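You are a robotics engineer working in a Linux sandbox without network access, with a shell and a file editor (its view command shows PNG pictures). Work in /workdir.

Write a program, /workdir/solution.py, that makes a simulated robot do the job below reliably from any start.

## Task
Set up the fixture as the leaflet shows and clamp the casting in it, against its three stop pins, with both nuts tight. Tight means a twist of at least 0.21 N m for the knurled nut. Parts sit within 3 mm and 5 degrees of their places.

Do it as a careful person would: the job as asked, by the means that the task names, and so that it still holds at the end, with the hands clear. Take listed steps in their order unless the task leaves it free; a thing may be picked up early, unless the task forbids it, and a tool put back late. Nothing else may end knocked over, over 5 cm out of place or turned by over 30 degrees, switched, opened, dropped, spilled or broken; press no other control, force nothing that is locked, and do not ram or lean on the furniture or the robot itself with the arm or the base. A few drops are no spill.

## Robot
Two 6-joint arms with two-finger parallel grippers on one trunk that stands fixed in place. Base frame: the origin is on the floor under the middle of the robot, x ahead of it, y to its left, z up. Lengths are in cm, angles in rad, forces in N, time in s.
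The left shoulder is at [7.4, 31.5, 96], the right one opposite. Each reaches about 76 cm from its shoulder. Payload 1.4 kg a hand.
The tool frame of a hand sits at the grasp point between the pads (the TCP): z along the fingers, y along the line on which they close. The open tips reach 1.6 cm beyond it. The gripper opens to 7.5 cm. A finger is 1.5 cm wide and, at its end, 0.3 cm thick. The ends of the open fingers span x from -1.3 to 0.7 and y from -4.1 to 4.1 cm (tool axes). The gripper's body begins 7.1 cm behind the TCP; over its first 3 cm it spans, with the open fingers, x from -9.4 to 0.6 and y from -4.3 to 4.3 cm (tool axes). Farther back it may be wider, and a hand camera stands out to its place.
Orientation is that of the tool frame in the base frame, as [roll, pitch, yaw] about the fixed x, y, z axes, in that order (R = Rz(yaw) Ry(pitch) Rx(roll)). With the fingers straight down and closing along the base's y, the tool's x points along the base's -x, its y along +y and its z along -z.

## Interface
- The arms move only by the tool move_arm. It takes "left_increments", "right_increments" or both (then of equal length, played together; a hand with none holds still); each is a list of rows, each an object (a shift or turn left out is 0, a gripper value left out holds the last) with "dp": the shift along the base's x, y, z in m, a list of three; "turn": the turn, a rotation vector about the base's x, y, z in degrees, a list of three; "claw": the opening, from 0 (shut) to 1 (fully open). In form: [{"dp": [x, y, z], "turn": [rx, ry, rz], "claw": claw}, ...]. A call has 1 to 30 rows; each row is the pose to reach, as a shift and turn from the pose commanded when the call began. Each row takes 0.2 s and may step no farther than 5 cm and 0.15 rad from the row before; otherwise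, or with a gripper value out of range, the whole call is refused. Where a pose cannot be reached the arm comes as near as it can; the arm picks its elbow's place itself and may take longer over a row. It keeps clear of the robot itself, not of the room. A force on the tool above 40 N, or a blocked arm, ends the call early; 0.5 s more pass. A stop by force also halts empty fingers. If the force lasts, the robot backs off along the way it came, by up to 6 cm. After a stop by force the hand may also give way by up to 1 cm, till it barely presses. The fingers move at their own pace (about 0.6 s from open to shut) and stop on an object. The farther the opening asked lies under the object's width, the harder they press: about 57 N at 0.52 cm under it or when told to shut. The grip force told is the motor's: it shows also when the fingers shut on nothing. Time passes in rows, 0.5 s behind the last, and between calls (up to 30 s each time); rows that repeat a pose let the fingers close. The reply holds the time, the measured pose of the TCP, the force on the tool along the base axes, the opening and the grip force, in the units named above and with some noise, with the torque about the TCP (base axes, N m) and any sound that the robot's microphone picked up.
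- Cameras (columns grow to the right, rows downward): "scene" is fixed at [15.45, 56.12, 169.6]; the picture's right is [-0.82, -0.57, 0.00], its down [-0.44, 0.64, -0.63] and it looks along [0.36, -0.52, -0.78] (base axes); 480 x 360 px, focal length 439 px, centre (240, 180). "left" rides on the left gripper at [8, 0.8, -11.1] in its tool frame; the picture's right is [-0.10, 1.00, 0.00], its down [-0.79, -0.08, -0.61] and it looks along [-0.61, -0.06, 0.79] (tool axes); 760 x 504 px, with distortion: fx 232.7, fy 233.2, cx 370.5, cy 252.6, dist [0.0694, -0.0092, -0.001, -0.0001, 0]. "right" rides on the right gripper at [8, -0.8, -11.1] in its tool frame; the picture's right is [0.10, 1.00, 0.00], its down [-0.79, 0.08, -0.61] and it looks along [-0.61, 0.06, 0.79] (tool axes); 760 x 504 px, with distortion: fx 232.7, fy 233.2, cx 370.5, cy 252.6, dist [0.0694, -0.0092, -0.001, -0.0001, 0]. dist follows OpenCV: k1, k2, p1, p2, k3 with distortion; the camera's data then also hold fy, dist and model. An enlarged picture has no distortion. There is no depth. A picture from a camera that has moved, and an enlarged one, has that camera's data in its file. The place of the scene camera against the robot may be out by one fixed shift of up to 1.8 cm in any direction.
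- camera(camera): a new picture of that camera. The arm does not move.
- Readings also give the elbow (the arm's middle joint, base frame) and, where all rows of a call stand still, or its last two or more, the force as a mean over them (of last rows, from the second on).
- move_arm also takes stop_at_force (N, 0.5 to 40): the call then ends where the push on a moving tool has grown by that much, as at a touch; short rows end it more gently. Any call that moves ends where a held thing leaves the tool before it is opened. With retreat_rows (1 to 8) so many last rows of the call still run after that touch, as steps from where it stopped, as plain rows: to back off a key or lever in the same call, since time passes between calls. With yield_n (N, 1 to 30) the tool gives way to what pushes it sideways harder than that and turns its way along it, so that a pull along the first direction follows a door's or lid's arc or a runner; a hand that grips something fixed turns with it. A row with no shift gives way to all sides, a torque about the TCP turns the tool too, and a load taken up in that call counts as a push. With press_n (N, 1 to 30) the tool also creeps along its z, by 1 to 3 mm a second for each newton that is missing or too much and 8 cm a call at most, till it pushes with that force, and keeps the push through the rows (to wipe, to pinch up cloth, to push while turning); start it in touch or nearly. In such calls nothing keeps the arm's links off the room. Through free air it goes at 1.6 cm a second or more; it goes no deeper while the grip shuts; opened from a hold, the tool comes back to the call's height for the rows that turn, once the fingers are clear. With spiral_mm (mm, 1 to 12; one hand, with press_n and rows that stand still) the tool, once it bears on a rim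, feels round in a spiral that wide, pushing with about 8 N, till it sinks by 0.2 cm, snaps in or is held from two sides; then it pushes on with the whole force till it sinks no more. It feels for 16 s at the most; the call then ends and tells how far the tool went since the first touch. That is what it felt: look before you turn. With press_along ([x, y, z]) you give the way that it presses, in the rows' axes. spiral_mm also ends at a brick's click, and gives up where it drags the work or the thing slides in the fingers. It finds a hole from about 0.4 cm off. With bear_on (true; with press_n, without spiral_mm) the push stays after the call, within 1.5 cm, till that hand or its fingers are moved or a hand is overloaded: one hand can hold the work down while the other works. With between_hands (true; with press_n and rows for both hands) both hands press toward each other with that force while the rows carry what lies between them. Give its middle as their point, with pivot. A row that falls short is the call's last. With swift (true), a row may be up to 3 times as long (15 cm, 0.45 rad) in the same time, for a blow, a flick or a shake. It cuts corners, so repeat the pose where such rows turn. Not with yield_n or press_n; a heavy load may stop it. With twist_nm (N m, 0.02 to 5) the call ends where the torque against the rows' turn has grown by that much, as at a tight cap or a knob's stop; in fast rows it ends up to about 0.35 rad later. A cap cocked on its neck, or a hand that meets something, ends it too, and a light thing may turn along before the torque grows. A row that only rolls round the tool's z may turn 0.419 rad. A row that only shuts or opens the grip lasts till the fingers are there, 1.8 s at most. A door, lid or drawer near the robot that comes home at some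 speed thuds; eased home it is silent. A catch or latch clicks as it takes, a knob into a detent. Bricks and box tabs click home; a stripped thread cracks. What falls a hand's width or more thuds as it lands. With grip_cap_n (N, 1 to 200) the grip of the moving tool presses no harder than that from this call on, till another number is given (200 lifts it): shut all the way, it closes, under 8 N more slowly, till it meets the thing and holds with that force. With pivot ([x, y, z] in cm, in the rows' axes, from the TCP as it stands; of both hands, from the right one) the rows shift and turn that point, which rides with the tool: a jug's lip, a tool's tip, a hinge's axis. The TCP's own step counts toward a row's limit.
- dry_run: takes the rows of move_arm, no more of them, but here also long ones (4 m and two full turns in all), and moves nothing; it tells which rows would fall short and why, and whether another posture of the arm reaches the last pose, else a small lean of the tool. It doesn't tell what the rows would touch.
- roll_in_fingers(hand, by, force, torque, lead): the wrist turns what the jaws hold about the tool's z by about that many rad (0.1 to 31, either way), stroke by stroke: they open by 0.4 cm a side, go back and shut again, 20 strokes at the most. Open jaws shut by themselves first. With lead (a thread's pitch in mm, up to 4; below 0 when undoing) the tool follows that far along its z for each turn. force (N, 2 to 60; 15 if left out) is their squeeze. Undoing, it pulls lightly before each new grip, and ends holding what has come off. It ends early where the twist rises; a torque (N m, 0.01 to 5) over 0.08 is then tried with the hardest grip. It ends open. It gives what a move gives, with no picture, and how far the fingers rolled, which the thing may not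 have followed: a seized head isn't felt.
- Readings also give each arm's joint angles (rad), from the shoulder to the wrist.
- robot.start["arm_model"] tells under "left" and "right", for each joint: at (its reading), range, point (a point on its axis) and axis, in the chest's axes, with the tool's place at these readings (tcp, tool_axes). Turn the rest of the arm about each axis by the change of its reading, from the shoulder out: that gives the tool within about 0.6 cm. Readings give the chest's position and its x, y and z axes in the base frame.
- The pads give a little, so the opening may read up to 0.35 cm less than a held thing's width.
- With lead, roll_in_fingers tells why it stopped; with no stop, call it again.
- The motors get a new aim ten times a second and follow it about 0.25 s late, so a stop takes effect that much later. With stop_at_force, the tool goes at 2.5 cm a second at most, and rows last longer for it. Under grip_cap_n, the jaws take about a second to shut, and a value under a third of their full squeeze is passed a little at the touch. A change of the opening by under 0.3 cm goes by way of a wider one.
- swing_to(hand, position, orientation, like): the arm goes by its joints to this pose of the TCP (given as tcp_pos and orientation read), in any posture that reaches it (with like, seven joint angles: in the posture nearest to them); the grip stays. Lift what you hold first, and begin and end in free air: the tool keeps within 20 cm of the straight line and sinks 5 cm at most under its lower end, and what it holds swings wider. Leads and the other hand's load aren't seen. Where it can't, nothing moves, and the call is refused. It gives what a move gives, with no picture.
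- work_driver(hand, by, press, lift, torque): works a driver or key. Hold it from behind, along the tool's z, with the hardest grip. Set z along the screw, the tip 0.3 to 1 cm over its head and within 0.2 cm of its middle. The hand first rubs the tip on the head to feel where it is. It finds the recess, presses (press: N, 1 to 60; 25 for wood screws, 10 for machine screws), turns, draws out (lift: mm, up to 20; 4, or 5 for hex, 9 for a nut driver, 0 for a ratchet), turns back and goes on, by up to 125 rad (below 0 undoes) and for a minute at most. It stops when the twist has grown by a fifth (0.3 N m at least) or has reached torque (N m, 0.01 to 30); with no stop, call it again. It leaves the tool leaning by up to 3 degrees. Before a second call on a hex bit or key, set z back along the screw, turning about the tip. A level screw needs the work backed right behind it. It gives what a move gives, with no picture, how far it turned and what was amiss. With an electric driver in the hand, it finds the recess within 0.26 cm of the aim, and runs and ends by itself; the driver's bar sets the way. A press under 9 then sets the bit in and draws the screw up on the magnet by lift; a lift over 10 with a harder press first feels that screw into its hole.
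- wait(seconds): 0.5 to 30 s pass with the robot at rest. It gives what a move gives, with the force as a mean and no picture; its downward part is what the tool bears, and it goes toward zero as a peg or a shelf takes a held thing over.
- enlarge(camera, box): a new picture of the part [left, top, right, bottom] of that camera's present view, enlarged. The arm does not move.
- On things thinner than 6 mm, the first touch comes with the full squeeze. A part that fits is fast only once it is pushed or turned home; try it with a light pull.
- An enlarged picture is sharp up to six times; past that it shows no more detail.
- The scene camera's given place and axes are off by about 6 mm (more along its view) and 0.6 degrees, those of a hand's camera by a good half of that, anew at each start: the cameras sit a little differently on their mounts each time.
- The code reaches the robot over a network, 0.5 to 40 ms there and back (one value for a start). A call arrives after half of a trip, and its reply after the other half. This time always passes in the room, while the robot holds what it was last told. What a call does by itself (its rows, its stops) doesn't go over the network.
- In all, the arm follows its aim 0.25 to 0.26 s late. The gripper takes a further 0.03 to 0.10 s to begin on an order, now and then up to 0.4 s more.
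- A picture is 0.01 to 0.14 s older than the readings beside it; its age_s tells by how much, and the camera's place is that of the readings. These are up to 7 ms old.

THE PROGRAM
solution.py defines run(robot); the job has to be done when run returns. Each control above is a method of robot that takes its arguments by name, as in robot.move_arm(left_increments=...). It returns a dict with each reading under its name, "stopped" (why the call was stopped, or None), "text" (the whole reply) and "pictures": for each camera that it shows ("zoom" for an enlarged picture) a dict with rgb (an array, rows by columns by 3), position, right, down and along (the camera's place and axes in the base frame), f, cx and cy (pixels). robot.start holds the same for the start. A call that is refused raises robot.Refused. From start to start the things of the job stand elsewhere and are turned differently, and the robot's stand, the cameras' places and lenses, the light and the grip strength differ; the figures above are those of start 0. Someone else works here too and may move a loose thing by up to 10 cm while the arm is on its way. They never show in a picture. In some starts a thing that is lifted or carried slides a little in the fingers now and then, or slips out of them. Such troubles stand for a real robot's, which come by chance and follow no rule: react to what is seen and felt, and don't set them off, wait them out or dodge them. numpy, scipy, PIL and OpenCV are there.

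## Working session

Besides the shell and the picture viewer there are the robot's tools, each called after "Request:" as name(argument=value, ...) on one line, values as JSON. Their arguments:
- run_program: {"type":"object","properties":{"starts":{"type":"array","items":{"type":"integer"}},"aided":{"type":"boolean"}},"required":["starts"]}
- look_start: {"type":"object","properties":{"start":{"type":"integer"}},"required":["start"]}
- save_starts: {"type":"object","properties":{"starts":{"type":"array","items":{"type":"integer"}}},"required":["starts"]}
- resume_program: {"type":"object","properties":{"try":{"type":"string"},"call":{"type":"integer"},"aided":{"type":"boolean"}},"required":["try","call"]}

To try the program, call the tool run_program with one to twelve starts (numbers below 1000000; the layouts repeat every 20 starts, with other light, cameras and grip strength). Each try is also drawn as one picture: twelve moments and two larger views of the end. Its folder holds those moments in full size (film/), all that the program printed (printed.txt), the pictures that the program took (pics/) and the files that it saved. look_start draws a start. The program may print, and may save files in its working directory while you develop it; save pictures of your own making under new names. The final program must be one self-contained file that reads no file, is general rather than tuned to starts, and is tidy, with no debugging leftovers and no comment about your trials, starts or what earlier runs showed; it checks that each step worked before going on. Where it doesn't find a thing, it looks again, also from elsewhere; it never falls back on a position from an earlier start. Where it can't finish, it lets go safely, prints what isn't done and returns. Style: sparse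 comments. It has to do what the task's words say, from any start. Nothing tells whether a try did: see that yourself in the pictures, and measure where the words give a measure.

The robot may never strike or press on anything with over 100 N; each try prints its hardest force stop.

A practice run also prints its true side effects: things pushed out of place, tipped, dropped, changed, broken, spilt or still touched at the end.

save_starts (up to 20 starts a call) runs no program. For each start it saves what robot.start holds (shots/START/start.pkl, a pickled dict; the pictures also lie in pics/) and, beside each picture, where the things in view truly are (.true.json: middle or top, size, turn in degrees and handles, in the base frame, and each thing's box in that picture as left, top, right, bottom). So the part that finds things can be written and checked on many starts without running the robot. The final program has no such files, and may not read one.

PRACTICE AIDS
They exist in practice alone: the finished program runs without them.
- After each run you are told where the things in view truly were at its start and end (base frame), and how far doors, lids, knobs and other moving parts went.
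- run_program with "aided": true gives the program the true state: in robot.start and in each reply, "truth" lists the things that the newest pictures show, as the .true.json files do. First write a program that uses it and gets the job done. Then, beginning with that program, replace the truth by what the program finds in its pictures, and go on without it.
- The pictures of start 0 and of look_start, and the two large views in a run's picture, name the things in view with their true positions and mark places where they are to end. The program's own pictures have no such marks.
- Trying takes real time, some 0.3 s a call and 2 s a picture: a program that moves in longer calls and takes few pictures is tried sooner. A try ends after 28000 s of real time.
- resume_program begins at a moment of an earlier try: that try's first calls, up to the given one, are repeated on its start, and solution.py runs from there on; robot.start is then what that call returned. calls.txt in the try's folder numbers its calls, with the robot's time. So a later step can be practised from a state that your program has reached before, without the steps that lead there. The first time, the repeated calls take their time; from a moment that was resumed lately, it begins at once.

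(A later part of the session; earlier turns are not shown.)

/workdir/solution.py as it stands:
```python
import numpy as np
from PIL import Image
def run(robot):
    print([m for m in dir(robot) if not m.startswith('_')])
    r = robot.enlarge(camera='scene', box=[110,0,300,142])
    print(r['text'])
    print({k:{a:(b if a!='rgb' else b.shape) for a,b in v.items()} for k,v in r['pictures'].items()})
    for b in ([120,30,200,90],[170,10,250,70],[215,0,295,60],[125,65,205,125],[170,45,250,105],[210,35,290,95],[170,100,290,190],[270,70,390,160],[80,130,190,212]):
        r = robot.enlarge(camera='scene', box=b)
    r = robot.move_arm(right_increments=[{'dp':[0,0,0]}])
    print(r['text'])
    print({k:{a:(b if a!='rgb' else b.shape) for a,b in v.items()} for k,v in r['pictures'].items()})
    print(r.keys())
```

View /tmp/m.png

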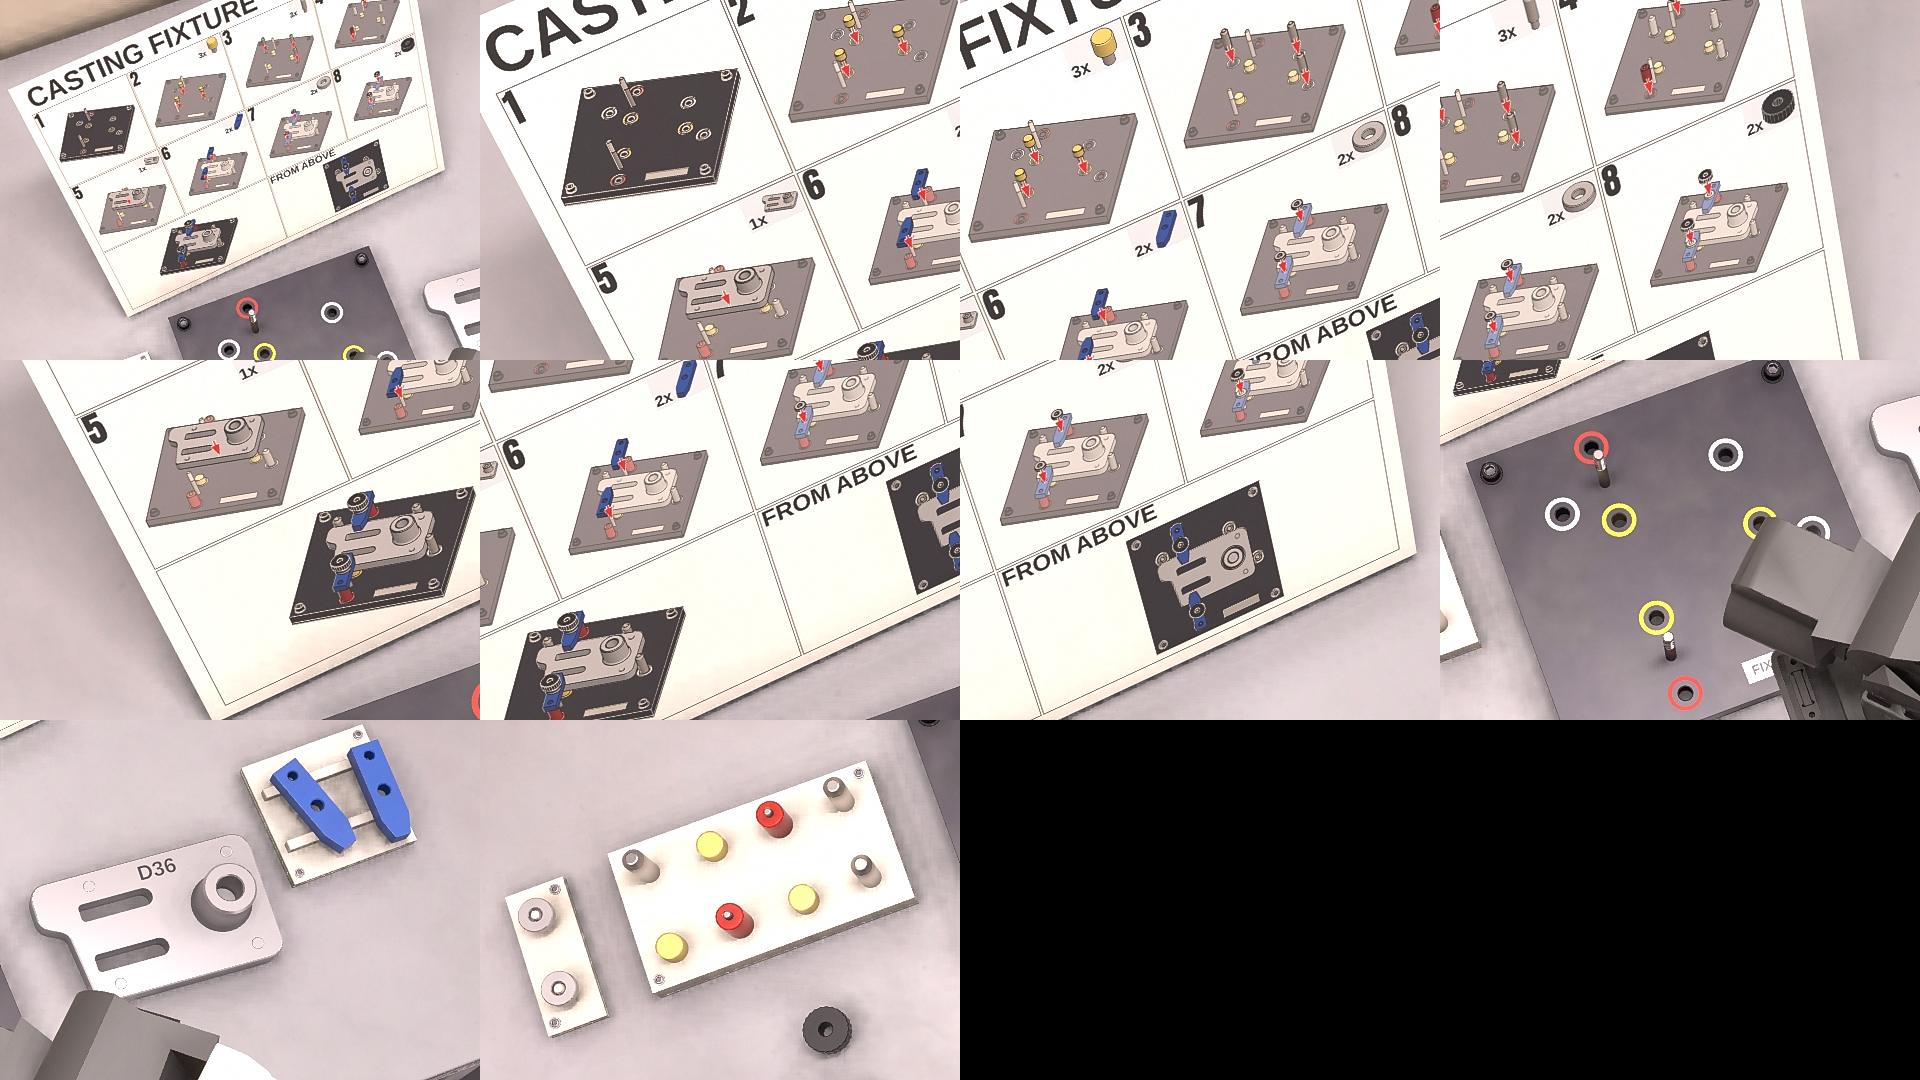

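```bash
cd /workdir; mkdir -p dev; cat > dev/u.py <<'EOF'
import numpy as np, json, glob, cv2, pickle
from PIL import Image
def load(f):
    c=json.load(open(f[:-4]+'.json'))
    c={k:(np.array(v) if isinstance(v,list) else v) for k,v in c.items()}
    c['rgb']=np.array(Image.open(f).convert('RGB'))
    return c
def ray(c,u,v):
    if 'dist' in c:
        K=np.array([[c['f'],0,c['cx']],[0,c.get('fy',c['f']),c['cy']],[0,0,1]])
        x,y=cv2.undistortPoints(np.array([[[u,v]]],float),K,np.array(c['dist']))[0,0]
    else: x,y=(u-c['cx'])/c['f'],(v-c['cy'])/c.get('fy',c['f'])
    return c['right']*x+c['down']*y+c['along']
def onz(c,u,v,z):
    d=ray(c,u,v); return c['position']+d*(z-c['position'][2])/d[2]
def montage(fs,out='/tmp/m.png',cols=4,scale=1):
    ims=[Image.open(f).convert('RGB') if isinstance(f,str) else Image.fromarray(f) for f in fs]
    w=int(max(i.width for i in ims)*scale);h=int(max(i.height for i in ims)*scale)
    W=Image.new('RGB',(w*min(cols,len(ims)),h*((len(ims)+cols-1)//cols)))
    for k,i in enumerate(ims): W.paste(i.resize((int(i.width*scale),int(i.height*scale)),Image.LANCZOS),((k%cols)*w,(k//cols)*h))
    W.save(out)
EOF
cat > dev/mont.py <<'EOF'
import sys; sys.path.insert(0,'/workdir/dev')
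from u import *
montage(sys.argv[3:],cols=int(sys.argv[1]),scale=float(sys.argv[2]))
EOF
python3 -c "
import sys; sys.path.insert(0,'dev')
from u import *
c=load('runs/002_start12/pics/008_zoom.png')
for n,(u,v) in dict(red1=(152,87),w1=(122,154),y1=(179,160),w2=(286,94),y2=(320,163),w3=(372,171),y3=(216,257),red2=(245,333),s1=(164,122),s2=(229,296),c=(27,103)).items(): print(n,onz(c,u,v,76).round(1))
c=load('runs/002_start12/pics/001_zoom.png')
print(onz(c,130,314,74),onz(c,444,171,74))
"
```

```text
red1 [61.2  3.9 76. ]
w1 [57.1  7.7 76. ]
y1 [55.2  4.  76. ]
w2 [57.2 -5.1 76. ]
y2 [51.4 -5.6 76. ]
w3 [49.5 -8.9 76. ]
y3 [47.5  3.9 76. ]
red2 [41.5  3.9 76. ]
s1 [58.4  4.  76. ]
s2 [44.4  4.1 76. ]
c [63.3 13.  76. ]
[66.09471104 17.16663507 74.        ] [ 70.03120109 -24.56609527  74.        ]
```

```bash
cd /workdir; cat > dev/base0.py <<'EOF'
import numpy as np, pickle
from scipy.spatial.transform import Rotation as Rot
DOWN = np.diag([-1.0, 1.0, -1.0])
def Rz(d): return Rot.from_euler('z', d, degrees=True).as_matrix()
def Ry(d): return Rot.from_euler('y', d, degrees=True).as_matrix()
def Rx(d): return Rot.from_euler('x', d, degrees=True).as_matrix()
class Bot:
    def __init__(s, robot):
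        s.robot = robot; s.r = robot.start; s.log = []
    def pose(s, h):
        return np.array(s.r[h+'_tcp_pos']), Rot.from_euler('xyz', s.r[h+'_orientation']).as_matrix()
    def call(s, name, **k):
        r = getattr(s.robot, name)(**k)
        if 'left_tcp_pos' in r: s.r = r
        s.log.append((name, k, {a: b for a, b in r.items() if a != 'pictures'}))
        return r
    def rel(s, h, d, w=(0,0,0), claw=None, step=3.0, hold=0, **k):
        d = np.array(d, float); w = np.array(w, float)
        n = int(max(1, np.ceil(np.linalg.norm(d)/step), np.ceil(np.linalg.norm(w)/7)))
        rows = [{'dp': list(d*(i+1)/n/100), 'turn': list(w*(i+1)/n)} for i in range(n)]
        rows += [dict(rows[-1]) for _ in range(hold)]
        if claw is not None:
            for r in rows: r['claw'] = claw
        return s.call('move_arm', **{h+'_increments': rows}, **k)
    def goto(s, h, p, R=DOWN, **k):
        p0, R0 = s.pose(h)
        return s.rel(h, np.array(p)-p0, Rot.from_matrix(R@R0.T).as_rotvec(degrees=True), **k)
    def show(s, h, tag=''):
        p, R = s.pose(h)
        print(tag, 't', s.r['t'], p, Rot.from_matrix(R@DOWN.T).as_rotvec(degrees=True).round(1), 'F', s.r[h+'_wrist_force'], 'T', s.r[h+'_torque'], 'w', s.r[h+'_gripper_width'], s.r[h+'_finger_force'], s.r['stopped'] or '')
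    def zoom(s, h, P, w):
        c = s.cam[h]
    def save(s):
        pickle.dump(s.log, open('log.pkl', 'wb'))
EOF
cat dev/base0.py > solution.py; cat >> solution.py <<'EOF'
def run(robot):
    b = Bot(robot)
    for p in ([40,0,95],[50,0,92],[50,0,86]):
        b.goto('right', p); b.show('right', p)
        r = b.call('camera', camera='right')
        print(r['text'], r.keys())
        r = b.call('enlarge', camera='right', box=[190,0,570,300])
        print(r['text'],{k:{a:(b if a!='rgb' else b.shape) for a,b in v.items()} for k,v in r['pictures'].items()})
    b.goto('right', [50,0,98], Ry(-55)@DOWN); b.show('right')
    b.call('camera', camera='right')
    b.goto('right', [50,-25,92]); b.show('right')
    b.call('camera', camera='right')
    b.goto('right', [56,-40,86]); b.show('right')
    b.call('camera', camera='right')
    b.goto('left', [54,27,88]); b.show('left')
    b.call('camera', camera='left')
    b.call('camera', camera='scene')
    b.save()
EOF
```

```text
(no output)
```

Request:
run_program(starts=[0], aided=true)

```text
start 0: the program ran to its end; ended at 13 s after 18 calls; force stops 0; side effects: none; picture: runs/003_start0/film.png
truly, at the start (base frame, cm): rest pad middle [53.3, 31.7, 76.0], turned -90.0 degrees; rest pad middle [53.3, 22.7, 76.0], turned -90.0 degrees; rest pad middle [58.7, 27.2, 76.0], turned -90.0 degrees; stop pin middle [58.7, 31.7, 77.3], turned -90.0 degrees; stop pin middle [58.8, 18.3, 77.3], turned -90.0 degrees; stop pin middle [53.3, 18.3, 77.3], turned -90.0 degrees; heel post middle [53.3, 27.2, 77.1], turned -90.0 degrees; heel post middle [58.7, 22.8, 77.1], turned -90.0 degrees; master casting middle [46.4, -25.6, 76.3], turned -85.0 degrees; strap clamp middle [56.1, -38.3, 76.2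], turned -96.0 degrees; thick washer middle [53.4, 39.5, 76.1], turned -90.0 degrees; strap clamp middle [55.5, -43.6, 76.2], turned -93.0 degrees; thick washer middle [58.6, 39.5, 76.1], turned -90.0 degrees; knurled nut middle [44.8, 31.2, 74.9], turned -106.0 degrees; knurled nut middle [40.6, 16.6, 74.9], turned -86.0 degrees
truly, at the end (base frame, cm): rest pad middle [53.3, 31.7, 76.0], turned -90.0 degrees; rest pad middle [53.3, 22.7, 76.0], turned -90.0 degrees; rest pad middle [58.7, 27.2, 76.0], turned -90.0 degrees; stop pin middle [58.7, 31.7, 77.3], turned -90.0 degrees; stop pin middle [58.8, 18.3, 77.3], turned -90.0 degrees; stop pin middle [53.3, 18.3, 77.3], turned -90.0 degrees; heel post middle [53.3, 27.2, 77.1], turned -90.0 degrees; heel post middle [58.7, 22.8, 77.1], turned -90.0 degrees; master casting middle [46.4, -25.6, 76.3], turned -85.0 degrees; strap clamp middle [56.1, -38.3, 76.2], turned -96.0 degrees; thick washer middle [53.4, 39.5, 76.1], turned -90.0 degrees; strap clamp middle [55.5, -43.6, 76.2], turned -93.0 degrees; thick washer middle [58.6, 39.5, 76.1], turned -90.0 degrees; knurled nut middle [44.8, 31.2, 74.9], turned -106.0 degrees; knurled nut middle [40.6, 16.6, 74.9], turned -86.0 degrees; leaflet middle [81.2, -5.2, 87.3], turned -84.0 degrees
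[40, 0, 95] t 1.4 [35.79 -0.51 96.46] [ 0.8 -0.4  0.1] F [-6.6, -4.7, -2.2] T [0.03, 0.0, -0.06] w 7.47 0.1 
taken dict_keys(['stopped', 'text', 'taken', 'truth', 'pictures'])
1.78 times; it has an f, cx and cy of its own {'zoom': {'position': array([ 27.64,  -1.55, 107.44]), 'right': array([-0.0993,  0.995 ,  0.0122]), 'down': array([0.7821, 0.0704, 0.6191]), 'along': array([ 0.6151,  0.071 , -0.7852]), 'f': 413.5, 'cx': 364.7, 'cy': 420.6, 'age_s': 0.035, 'rgb': (505, 760, 3)}}
[50, 0, 92] t 2.2 [36.79 -0.67 95.99] [ 0.9 -0.5 -0. ] F [1.1, 2.3, 1.4] T [-0.02, 0.08, -0.04] w 7.47 0.0 
taken dict_keys(['stopped', 'text', 'taken', 'truth', 'pictures'])
1.78 times; it has an f, cx and cy of its own {'zoom': {'position': array([ 28.59,  -1.71, 106.94]), 'right': array([-0.0967,  0.9952,  0.0141]), 'down': array([0.7812, 0.0672, 0.6207]), 'along': array([ 0.6168,  0.0711, -0.7839]), 'f': 413.5, 'cx': 364.7, 'cy': 420.6, 'age_s': 0.021, 'rgb': (505, 760, 3)}}
[50, 0, 86] t 3.3 [39.44 -0.77 93.76] [ 1.  -0.7  0. ] F [-8.3, -6.4, -2.7] T [0.05, -0.02, -0.08] w 7.47 0.1 
taken dict_keys(['stopped', 'text', 'taken', 'truth', 'pictures'])
1.78 times; it has an f, cx and cy of its own {'zoom': {'position': array([ 31.25,  -1.8 , 104.71]), 'right': array([-0.0969,  0.9952,  0.0158]), 'down': array([0.7782, 0.0659, 0.6245]), 'along': array([ 0.6205,  0.0728, -0.7808]), 'f': 413.5, 'cx': 364.7, 'cy': 420.6, 'age_s': 0.042, 'rgb': (505, 760, 3)}}
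 t 5.6 [50.21 -0.15 97.1 ] [ -0.2 -53.6  -0.1] F [1.4, 1.8, -0.2] T [0.04, 0.09, 0.01] w 7.47 0.0 
 t 8.0 [ 49.92 -24.93  93.03] [-0.3 -2.1 -0.2] F [-7.7, -2.4, -2.1] T [0.0, -0.05, -0.1] w 7.47 0.1 
 t 9.2 [ 51.62 -29.97  90.78] [-0.7 -1.5 -0.1] F [-3.5, -0.4, -0.1] T [-0.09, 0.04, -0.05] w 7.47 0.1 
 t 12.8 [52.45 28.48 89.42] [-0.2 -1.6  0. ] F [-3.9, 1.1, 0.2] T [-0.01, -0.02, -0.02] w 7.5 0.1
```

```bash
cd /workdir; cat runs/003_start0/calls.txt; python3 -c "
import pickle
L=pickle.load(open('runs/003_start0/log.pkl','rb'))
for n,k,r in L:
    if n=='move_arm':
        print(len(list(k.values())[0]),list(k.values())[0][-1]); print('\n'.join(l for l in r['text'].split('\n') if not l.startswith(('left_','chest'))))
"; python3 dev/mont.py 3 0.8 runs/003_start0/pics/00[1-9]*.png runs/003_start0/pics/01*.png
```

```text
1 1.4 s move_arm
2 1.4 s camera
3 1.5 s enlarge
4 2.2 s move_arm
5 2.3 s camera
6 2.4 s enlarge
7 3.3 s move_arm
8 3.4 s camera
9 3.4 s enlarge
10 5.6 s move_arm
11 5.6 s camera
12 8.0 s move_arm
13 8.0 s camera
14 9.2 s move_arm
15 9.2 s camera
16 12.8 s move_arm
17 12.8 s camera
18 12.9 s camera
5 {'dp': [np.float64(0.1291), np.float64(0.0255), np.float64(-0.04219999999999999)], 'turn': [np.float64(-0.6067076455489346), np.float64(-0.11568058006716604), np.float64(-0.20523498027208484)]}
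t: 1.4
right_tcp_pos: [35.79, -0.51, 96.46]
right_orientation: [3.128, 0.007, -3.14]
right_wrist_force: [-6.6, -4.7, -2.2]
right_torque: [0.03, 0.0, -0.06]
right_gripper_width: 7.47
right_finger_force: 0.1
right_joint angles: [0.71, 0.759, 0.0, 0.836, 1.532, 1.566, 0.709]
right_elbow: [21.17, -16.43, 114.97]
right hand out of reach, approached as far as the arm can: row 4 (row 4: joint 4 at its end (1 is at the shoulder); short by 1.6 cm and 0.0 rad)
right joints allow a turn about the tool's z of: [1.222, 0.0]
5 {'dp': [np.float64(0.14210000000000003), np.float64(0.0051), np.float64(-0.04459999999999994)], 'turn': [np.float64(-0.7791177214798817), np.float64(0.40044402104219384), np.float64(-0.09397635723094172)]}
t: 2.2
right_tcp_pos: [36.79, -0.67, 95.99]
right_orientation: [3.126, 0.009, 3.141]
right_wrist_force: [1.1, 2.3, 1.4]
right_torque: [-0.02, 0.08, -0.04]
right_gripper_width: 7.47
right_finger_force: 0.0
right_joint angles: [0.693, 0.791, 0.0, 0.803, 1.532, 1.564, 0.693]
right_elbow: [21.82, -16.85, 114.52]
right hand out of reach, approached as far as the arm can: row 1 (row 1: joint 4 at its end (1 is at the shoulder); short by 2.1 cm and 0.0 rad)
right joints allow a turn about the tool's z of: [1.396, 0.0]
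6 {'dp': [np.float64(0.1321), np.float64(0.0067), np.float64(-0.09989999999999995)], 'turn': [np.float64(-0.8932343810218919), np.float64(0.515916285456644), np.float64(0.02993536263570179)]}
t: 3.3
right_tcp_pos: [39.44, -0.77, 93.76]
right_orientation: [3.124, 0.012, -3.141]
right_wrist_force: [-8.3, -6.4, -2.7]
right_torque: [0.05, -0.02, -0.08]
right_gripper_width: 7.47
right_finger_force: 0.1
right_joint angles: [0.656, 0.902, 0.0, 0.689, 1.531, 1.566, 0.656]
right_elbow: [23.96, -15.9, 112.55]
right hand out of reach, approached as far as the arm can: row 2 (row 2: joint 4 at its end (1 is at the shoulder); short by 1.9 cm and 0.017 rad)
right joints allow a turn about the tool's z of: [1.396, 0.0]
8 {'dp': [np.float64(0.10560000000000003), np.float64(0.0077), np.float64(0.04239999999999995)], 'turn': [np.float64(-0.9094565435740147), np.float64(-54.31130234253349), np.float64(-0.5202655219190377)]}
t: 5.6
right_tcp_pos: [50.21, -0.15, 97.1]
right_orientation: [-3.138, 0.935, -3.142]
right_wrist_force: [1.4, 1.8, -0.2]
right_torque: [0.04, 0.09, 0.01]
right_gripper_width: 7.47
right_finger_force: 0.0
right_joint angles: [0.73, 0.499, 0.0, 1.449, 0.405, 2.142, 0.49]
right_elbow: [16.79, -20.07, 119.22]
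right joints allow a turn about the tool's z of: [1.571, -2.618]
9 {'dp': [np.float64(-0.0021000000000000085), np.float64(-0.24850000000000003), np.float64(-0.05099999999999994)], 'turn': [np.float64(0.20153566268512774), np.float64(53.571458001799904), np.float64(0.11784561311738988)]}
t: 8.0
right_tcp_pos: [49.92, -24.93, 93.03]
right_orientation: [-3.137, 0.037, 3.138]
right_wrist_force: [-7.7, -2.4, -2.1]
right_torque: [0.0, -0.05, -0.1]
right_gripper_width: 7.47
right_finger_force: 0.1
right_joint angles: [0.108, 0.925, 0.0, 0.672, 1.508, 1.581, 0.112]
right_elbow: [28.81, -27.69, 111.51]
right joints allow a turn about the tool's z of: [1.92, -2.269]
6 {'dp': [np.float64(0.060799999999999986), np.float64(-0.1507), np.float64(-0.07030000000000002)], 'turn': [np.float64(0.26691747591404275), np.float64(2.1194652582747615), np.float64(0.21068812622714053)]}
t: 9.2
right_tcp_pos: [51.62, -29.97, 90.78]
right_orientation: [-3.129, 0.026, 3.14]
right_wrist_force: [-3.5, -0.4, -0.1]
right_torque: [-0.09, 0.04, -0.05]
right_gripper_width: 7.47
right_finger_force: 0.1
right_joint angles: [0.005, 1.044, 0.0, 0.543, 1.531, 1.583, 0.007]
right_elbow: [30.66, -29.96, 109.13]
right hand out of reach, approached as far as the arm can: row 3 (row 3: joint 4 at its end (1 is at the shoulder); short by 3.0 cm and 0.017 rad)
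right joints allow a turn about the tool's z of: [2.094, -2.094]
15 {'dp': [np.float64(0.32909999999999995), np.float64(-0.24109999999999998), np.float64(-0.11150000000000006)], 'turn': [np.float64(-1.0655874016834583), np.float64(0.16996861283600814), np.float64(-0.20743572462251028)]}
t: 12.8
left hand out of reach, approached as far as the arm can: row 15 (row 15: joint 4 at its end (1 is at the shoulder); short by 2.3 cm and 0.0 rad)
right_tcp_pos: [51.62, -29.98, 90.76]
right_orientation: [-3.129, 0.026, 3.14]
right_wrist_force: [-2.8, 0.3, -0.2]
right_torque: [-0.05, 0.03, -0.03]
right_gripper_width: 7.47
right_finger_force: 0.0
right_joint angles: [0.003, 1.044, 0.0, 0.543, 1.531, 1.583, 0.007]
right_elbow: [30.66, -29.96, 109.13]
left joints allow a turn about the tool's z of: [2.094, -2.094]
```

View /tmp/m.png

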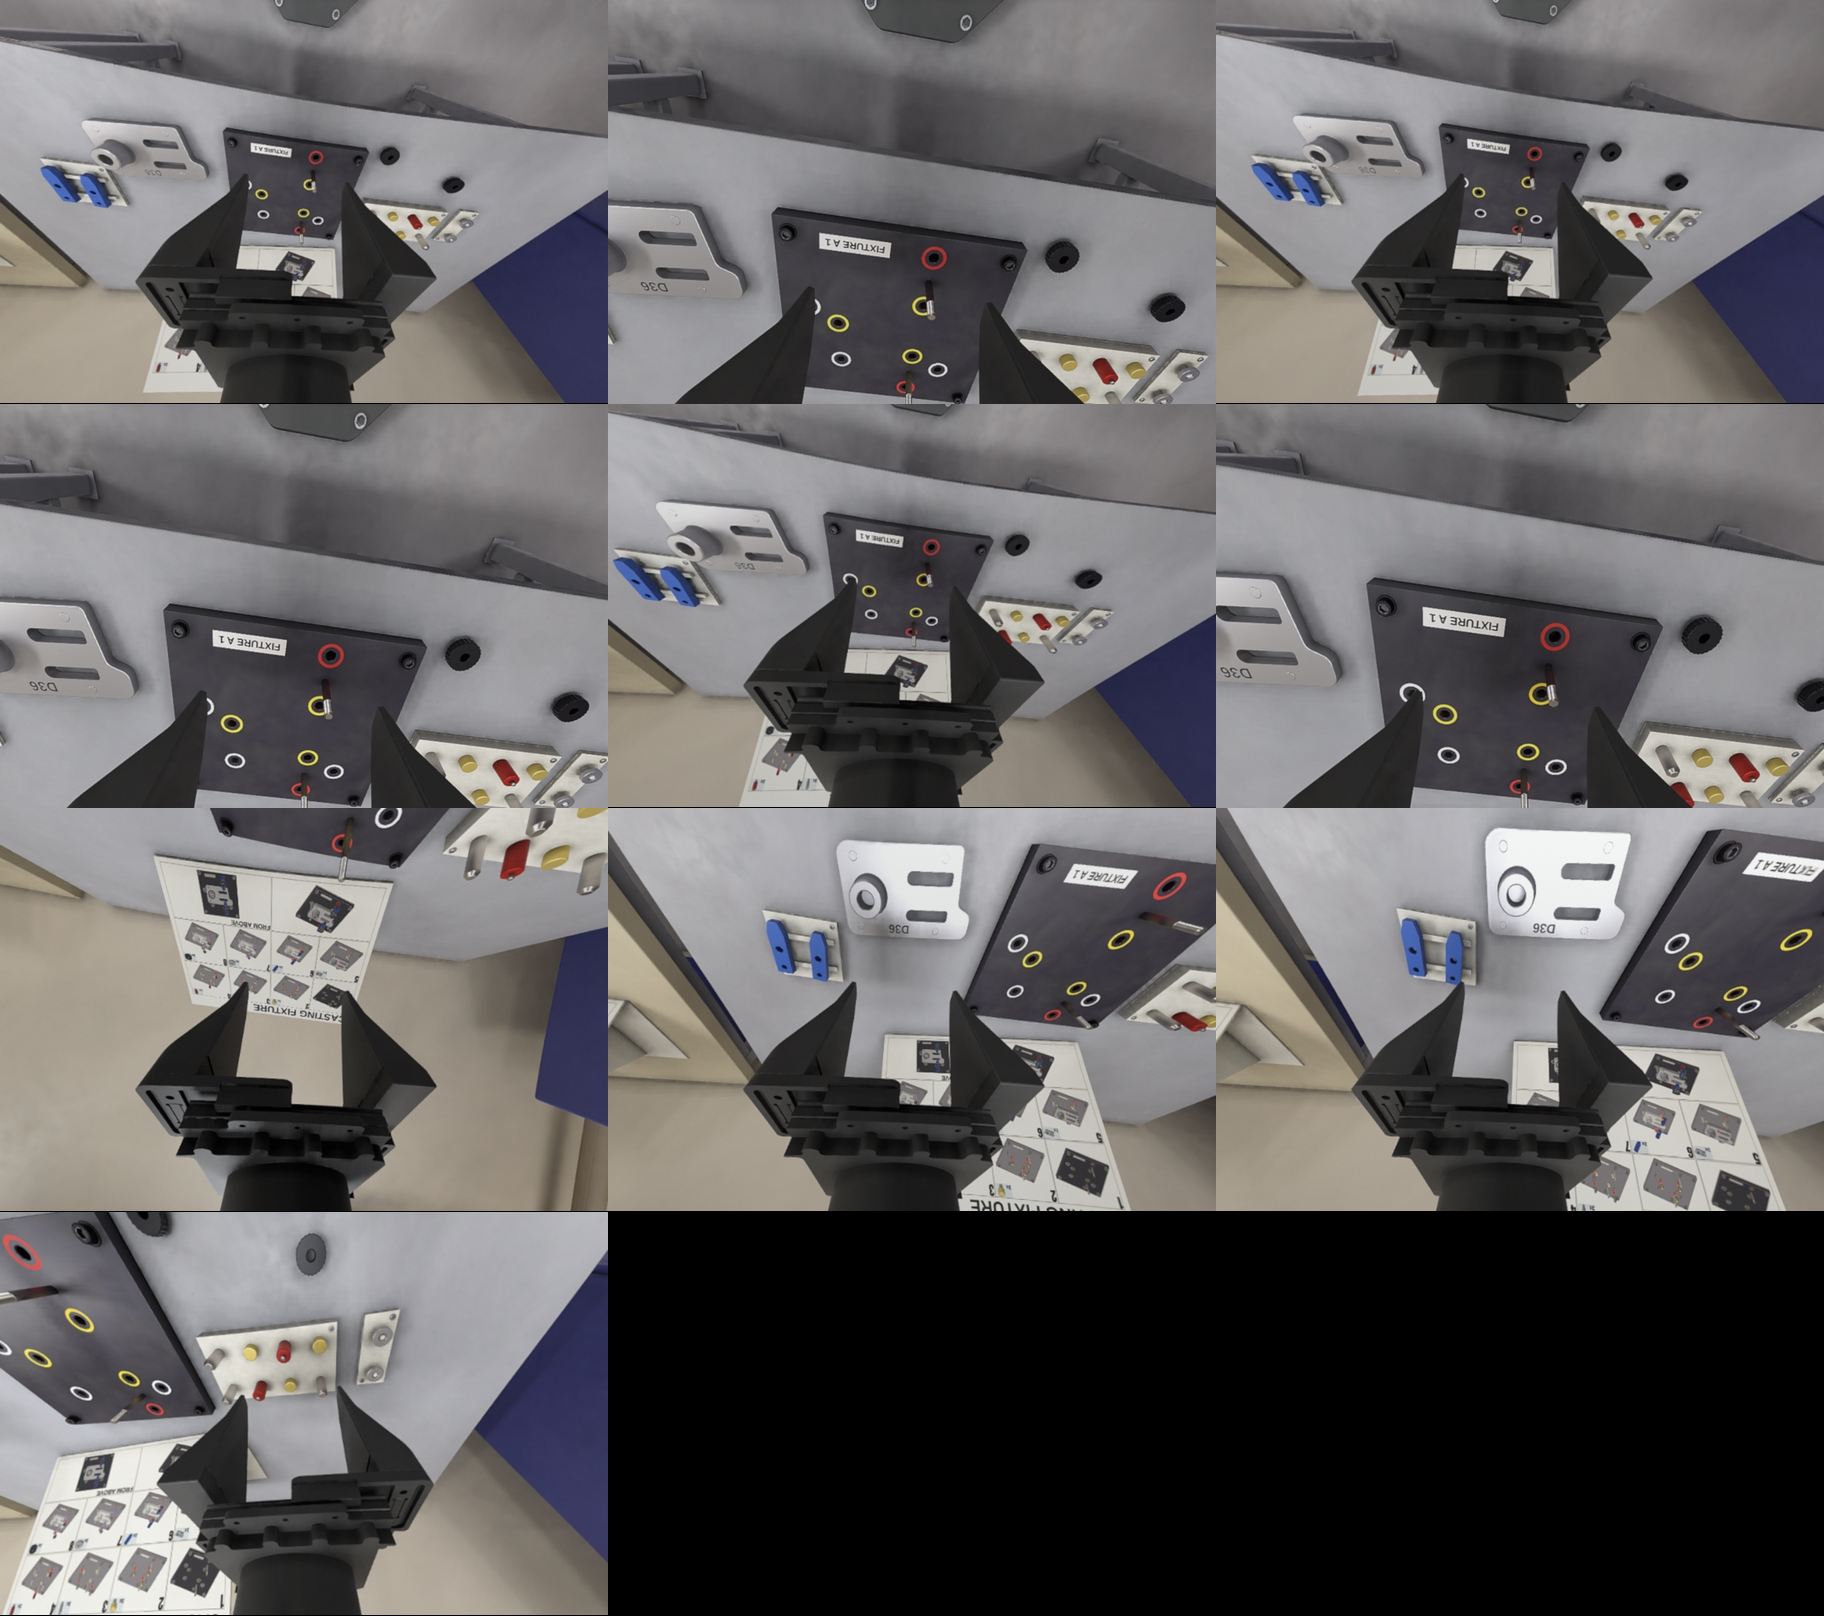

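```bash
cd /workdir; cat > dev/kin.py <<'EOF'
import numpy as np, pickle
from scipy.spatial.transform import Rotation as Rot
DOWN = np.diag([-1.0, 1.0, -1.0])
def rv(w): return Rot.from_rotvec(w).as_matrix()
def Rz(d): return rv([0,0,np.radians(d)])
def Ry(d): return rv([0,np.radians(d),0])
def Rx(d): return rv([np.radians(d),0,0])
class Kin:
    def __init__(s, m, chest=(0,0,96)):
        J=[0,1,3,4,5,6]; s.J=J
        s.q0=np.array(m['at'])[J]; s.lim=np.array(m['range'])[J]
        s.pt=np.array(m['point'])[J]+chest; s.ax=np.array(m['axis'])[J]; s.ax/=np.linalg.norm(s.ax,axis=1)[:,None]
        s.p0=np.array(m['tcp'])+chest; s.R0=Rot.from_matrix(np.array(m['tool_axes']).T).as_matrix()
    def fk(s,q):
        R=np.eye(3);t=np.zeros(3);A=[];P=[]
        for i in range(6):
            A.append(R@s.ax[i]);P.append(R@s.pt[i]+t)
            Ri=rv(s.ax[i]*(q[i]-s.q0[i]))
            t=t+R@(s.pt[i]-Ri@s.pt[i]);R=R@Ri
        p=R@s.p0+t
        A=np.array(A);P=np.array(P)
        return p,R@s.R0,np.vstack([np.cross(A,p-P).T,A.T])
    def ik(s,p,R,q=None,lim=False):
        q=s.q0.copy() if q is None else np.array(q,float)
        for i in range(100):
            p1,R1,J=s.fk(q)
            e=np.r_[p-p1,20*Rot.from_matrix(R@R1.T).as_rotvec()]
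            if np.linalg.norm(e)<1e-3: break
            J=J*np.array([1,1,1,20,20,20])[:,None]
            d=J.T@np.linalg.solve(J@J.T+0.5*np.eye(6),e)
            q+=d*min(1,0.3/np.abs(d).max())
            if lim: q=np.clip(q,s.lim[:,0],s.lim[:,1])
        return q,np.linalg.norm(e)
EOF
python3 -c "
import sys; sys.path.insert(0,'dev')
from kin import *
np.set_printoptions(precision=2,suppress=True,linewidth=200)
s=pickle.load(open('shots/0/start.pkl','rb'))
K={h:Kin(s['arm_model'][h]) for h in ('left','right')}
print(K['left'].lim)
L=pickle.load(open('runs/003_start0/log.pkl','rb'))
for n,k,r in L:
    if n=='move_arm':
        q=np.array(r['right_joint angles'])[K['right'].J]; p,R,J=K['right'].fk(q); print(p-r['right_tcp_pos'])
pts=dict(red1=(61.2,3.9),w1=(57.1,7.7),y1=(55.2,4),w2=(57.2,-5.1),y2=(51.4,-5.6),w3=(49.5,-8.9),y3=(47.5,3.9),red2=(41.5,3.9),s1=(58.4,4),s2=(44.4,4),t1=(58.7,18.3),t2=(58.7,31.7),wa=(58.6,39.5),cl=(56,-43),nut=(38,16))
for h in K:
  for n,xy in pts.items():
    out=[]
    for yaw in (-90,-45,0,45,90):
        zs=[]
        for z in np.arange(75,100,1.):
            q,e=K[h].ik(np.array([*xy,z]),Rz(yaw)@DOWN)
            if e<0.01 and (q>K[h].lim[:,0]).all() and (q<K[h].lim[:,1]).all(): zs.append(z)
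        out.append(f'{yaw}:{min(zs):.0f}-{max(zs):.0f}' if zs else f'{yaw}:--')
    print(h,n,xy,out)
"
```

```text
[[-2.58  3.02]
 [-1.54  2.06]
 [ 0.03  3.05]
 [-1.54  1.54]
 [ 0.03  3.11]
 [-2.06  2.06]]
[0.01 0.01 0.03]
[-0.04  0.01 -0.06]
[-0.01 -0.01  0.03]
[ 0.01 -0.01  0.02]
[0.03 0.02 0.03]
[-0.04  0.03 -0.04]
[-0.04 -0.05 -0.02]
left red1 (61.2, 3.9) ['-90:--', '-45:--', '0:--', '45:--', '90:--']
left w1 (57.1, 7.7) ['-90:--', '-45:--', '0:--', '45:--', '90:--']
left y1 (55.2, 4) ['-90:--', '-45:--', '0:--', '45:--', '90:--']
left w2 (57.2, -5.1) ['-90:--', '-45:--', '0:--', '45:--', '90:--']
left y2 (51.4, -5.6) ['-90:--', '-45:--', '0:--', '45:--', '90:--']
left w3 (49.5, -8.9) ['-90:--', '-45:--', '0:--', '45:--', '90:--']
left y3 (47.5, 3.9) ['-90:75-86', '-45:75-77', '0:75-81', '45:75-89', '90:75-94']
left red2 (41.5, 3.9) ['-90:75-94', '-45:75-92', '0:75-93', '45:75-96', '90:--']
left s1 (58.4, 4) ['-90:--', '-45:--', '0:--', '45:--', '90:--']
left s2 (44.4, 4) ['-90:75-91', '-45:75-88', '0:75-89', '45:75-93', '90:--']
left t1 (58.7, 18.3) ['-90:--', '-45:--', '0:--', '45:--', '90:75-78']
left t2 (58.7, 31.7) ['-90:75-81', '-45:--', '0:--', '45:--', '90:75-79']
left wa (58.6, 39.5) ['-90:75-81', '-45:--', '0:--', '45:--', '90:--']
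left cl (56, -43) ['-90:--', '-45:--', '0:--', '45:--', '90:--']
left nut (38, 16) ['-90:75-99', '-45:75-99', '0:75-99', '45:75-99', '90:75-99']
right red1 (61.2, 3.9) ['-90:--', '-45:--', '0:--', '45:--', '90:--']
right w1 (57.1, 7.7) ['-90:--', '-45:--', '0:--', '45:--', '90:--']
right y1 (55.2, 4) ['-90:--', '-45:--', '0:--', '45:--', '90:--']
right w2 (57.2, -5.1) ['-90:--', '-45:--', '0:--', '45:--', '90:--']
right y2 (51.4, -5.6) ['-90:75-90', '-45:75-80', '0:--', '45:--', '90:--']
right w3 (49.5, -8.9) ['-90:75-94', '-45:75-89', '0:75-83', '45:75-82', '90:75-88']
right y3 (47.5, 3.9) ['-90:--', '-45:--', '0:--', '45:--', '90:--']
right red2 (41.5, 3.9) ['-90:--', '-45:75-90', '0:75-83', '45:75-75', '90:75-83']
right s1 (58.4, 4) ['-90:--', '-45:--', '0:--', '45:--', '90:--']
right s2 (44.4, 4) ['-90:--', '-45:75-85', '0:--', '45:--', '90:--']
right t1 (58.7, 18.3) ['-90:--', '-45:--', '0:--', '45:--', '90:--']
right t2 (58.7, 31.7) ['-90:--', '-45:--', '0:--', '45:--', '90:--']
right wa (58.6, 39.5) ['-90:--', '-45:--', '0:--', '45:--', '90:--']
right cl (56, -43) ['-90:75-80', '-45:--', '0:--', '45:--', '90:75-88']
right nut (38, 16) ['-90:--', '-45:--', '0:--', '45:--', '90:--']
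```

```bash
cd /workdir; cat > solution.py <<'EOF'
import numpy as np
def run(robot):
    c = robot.start['pictures']['scene']
    def px(P):
        d = np.array(P) - c['position']
        return np.array([c['cx'] + c['f']*d@c['right']/(d@c['along']), c['cy'] + c['f']*d@c['down']/(d@c['along'])]), c['f']/(d@c['along'])
    robot.move_arm(right_increments=[{'dp': [-0.01*i, -0.04*i, 0]} for i in range(1, 11)])
    for P, w in (((51,0,76),22), ((78,-3,86),30)):
        (u, v), s = px(P)
        w = w*s
        box = [max(0,u-w), max(0,v-w*0.75), min(480,u+w), min(360,v+w*0.75)]
        robot.enlarge(camera='scene', box=[int(x) for x in box])
EOF
```

```text
(no output)
```

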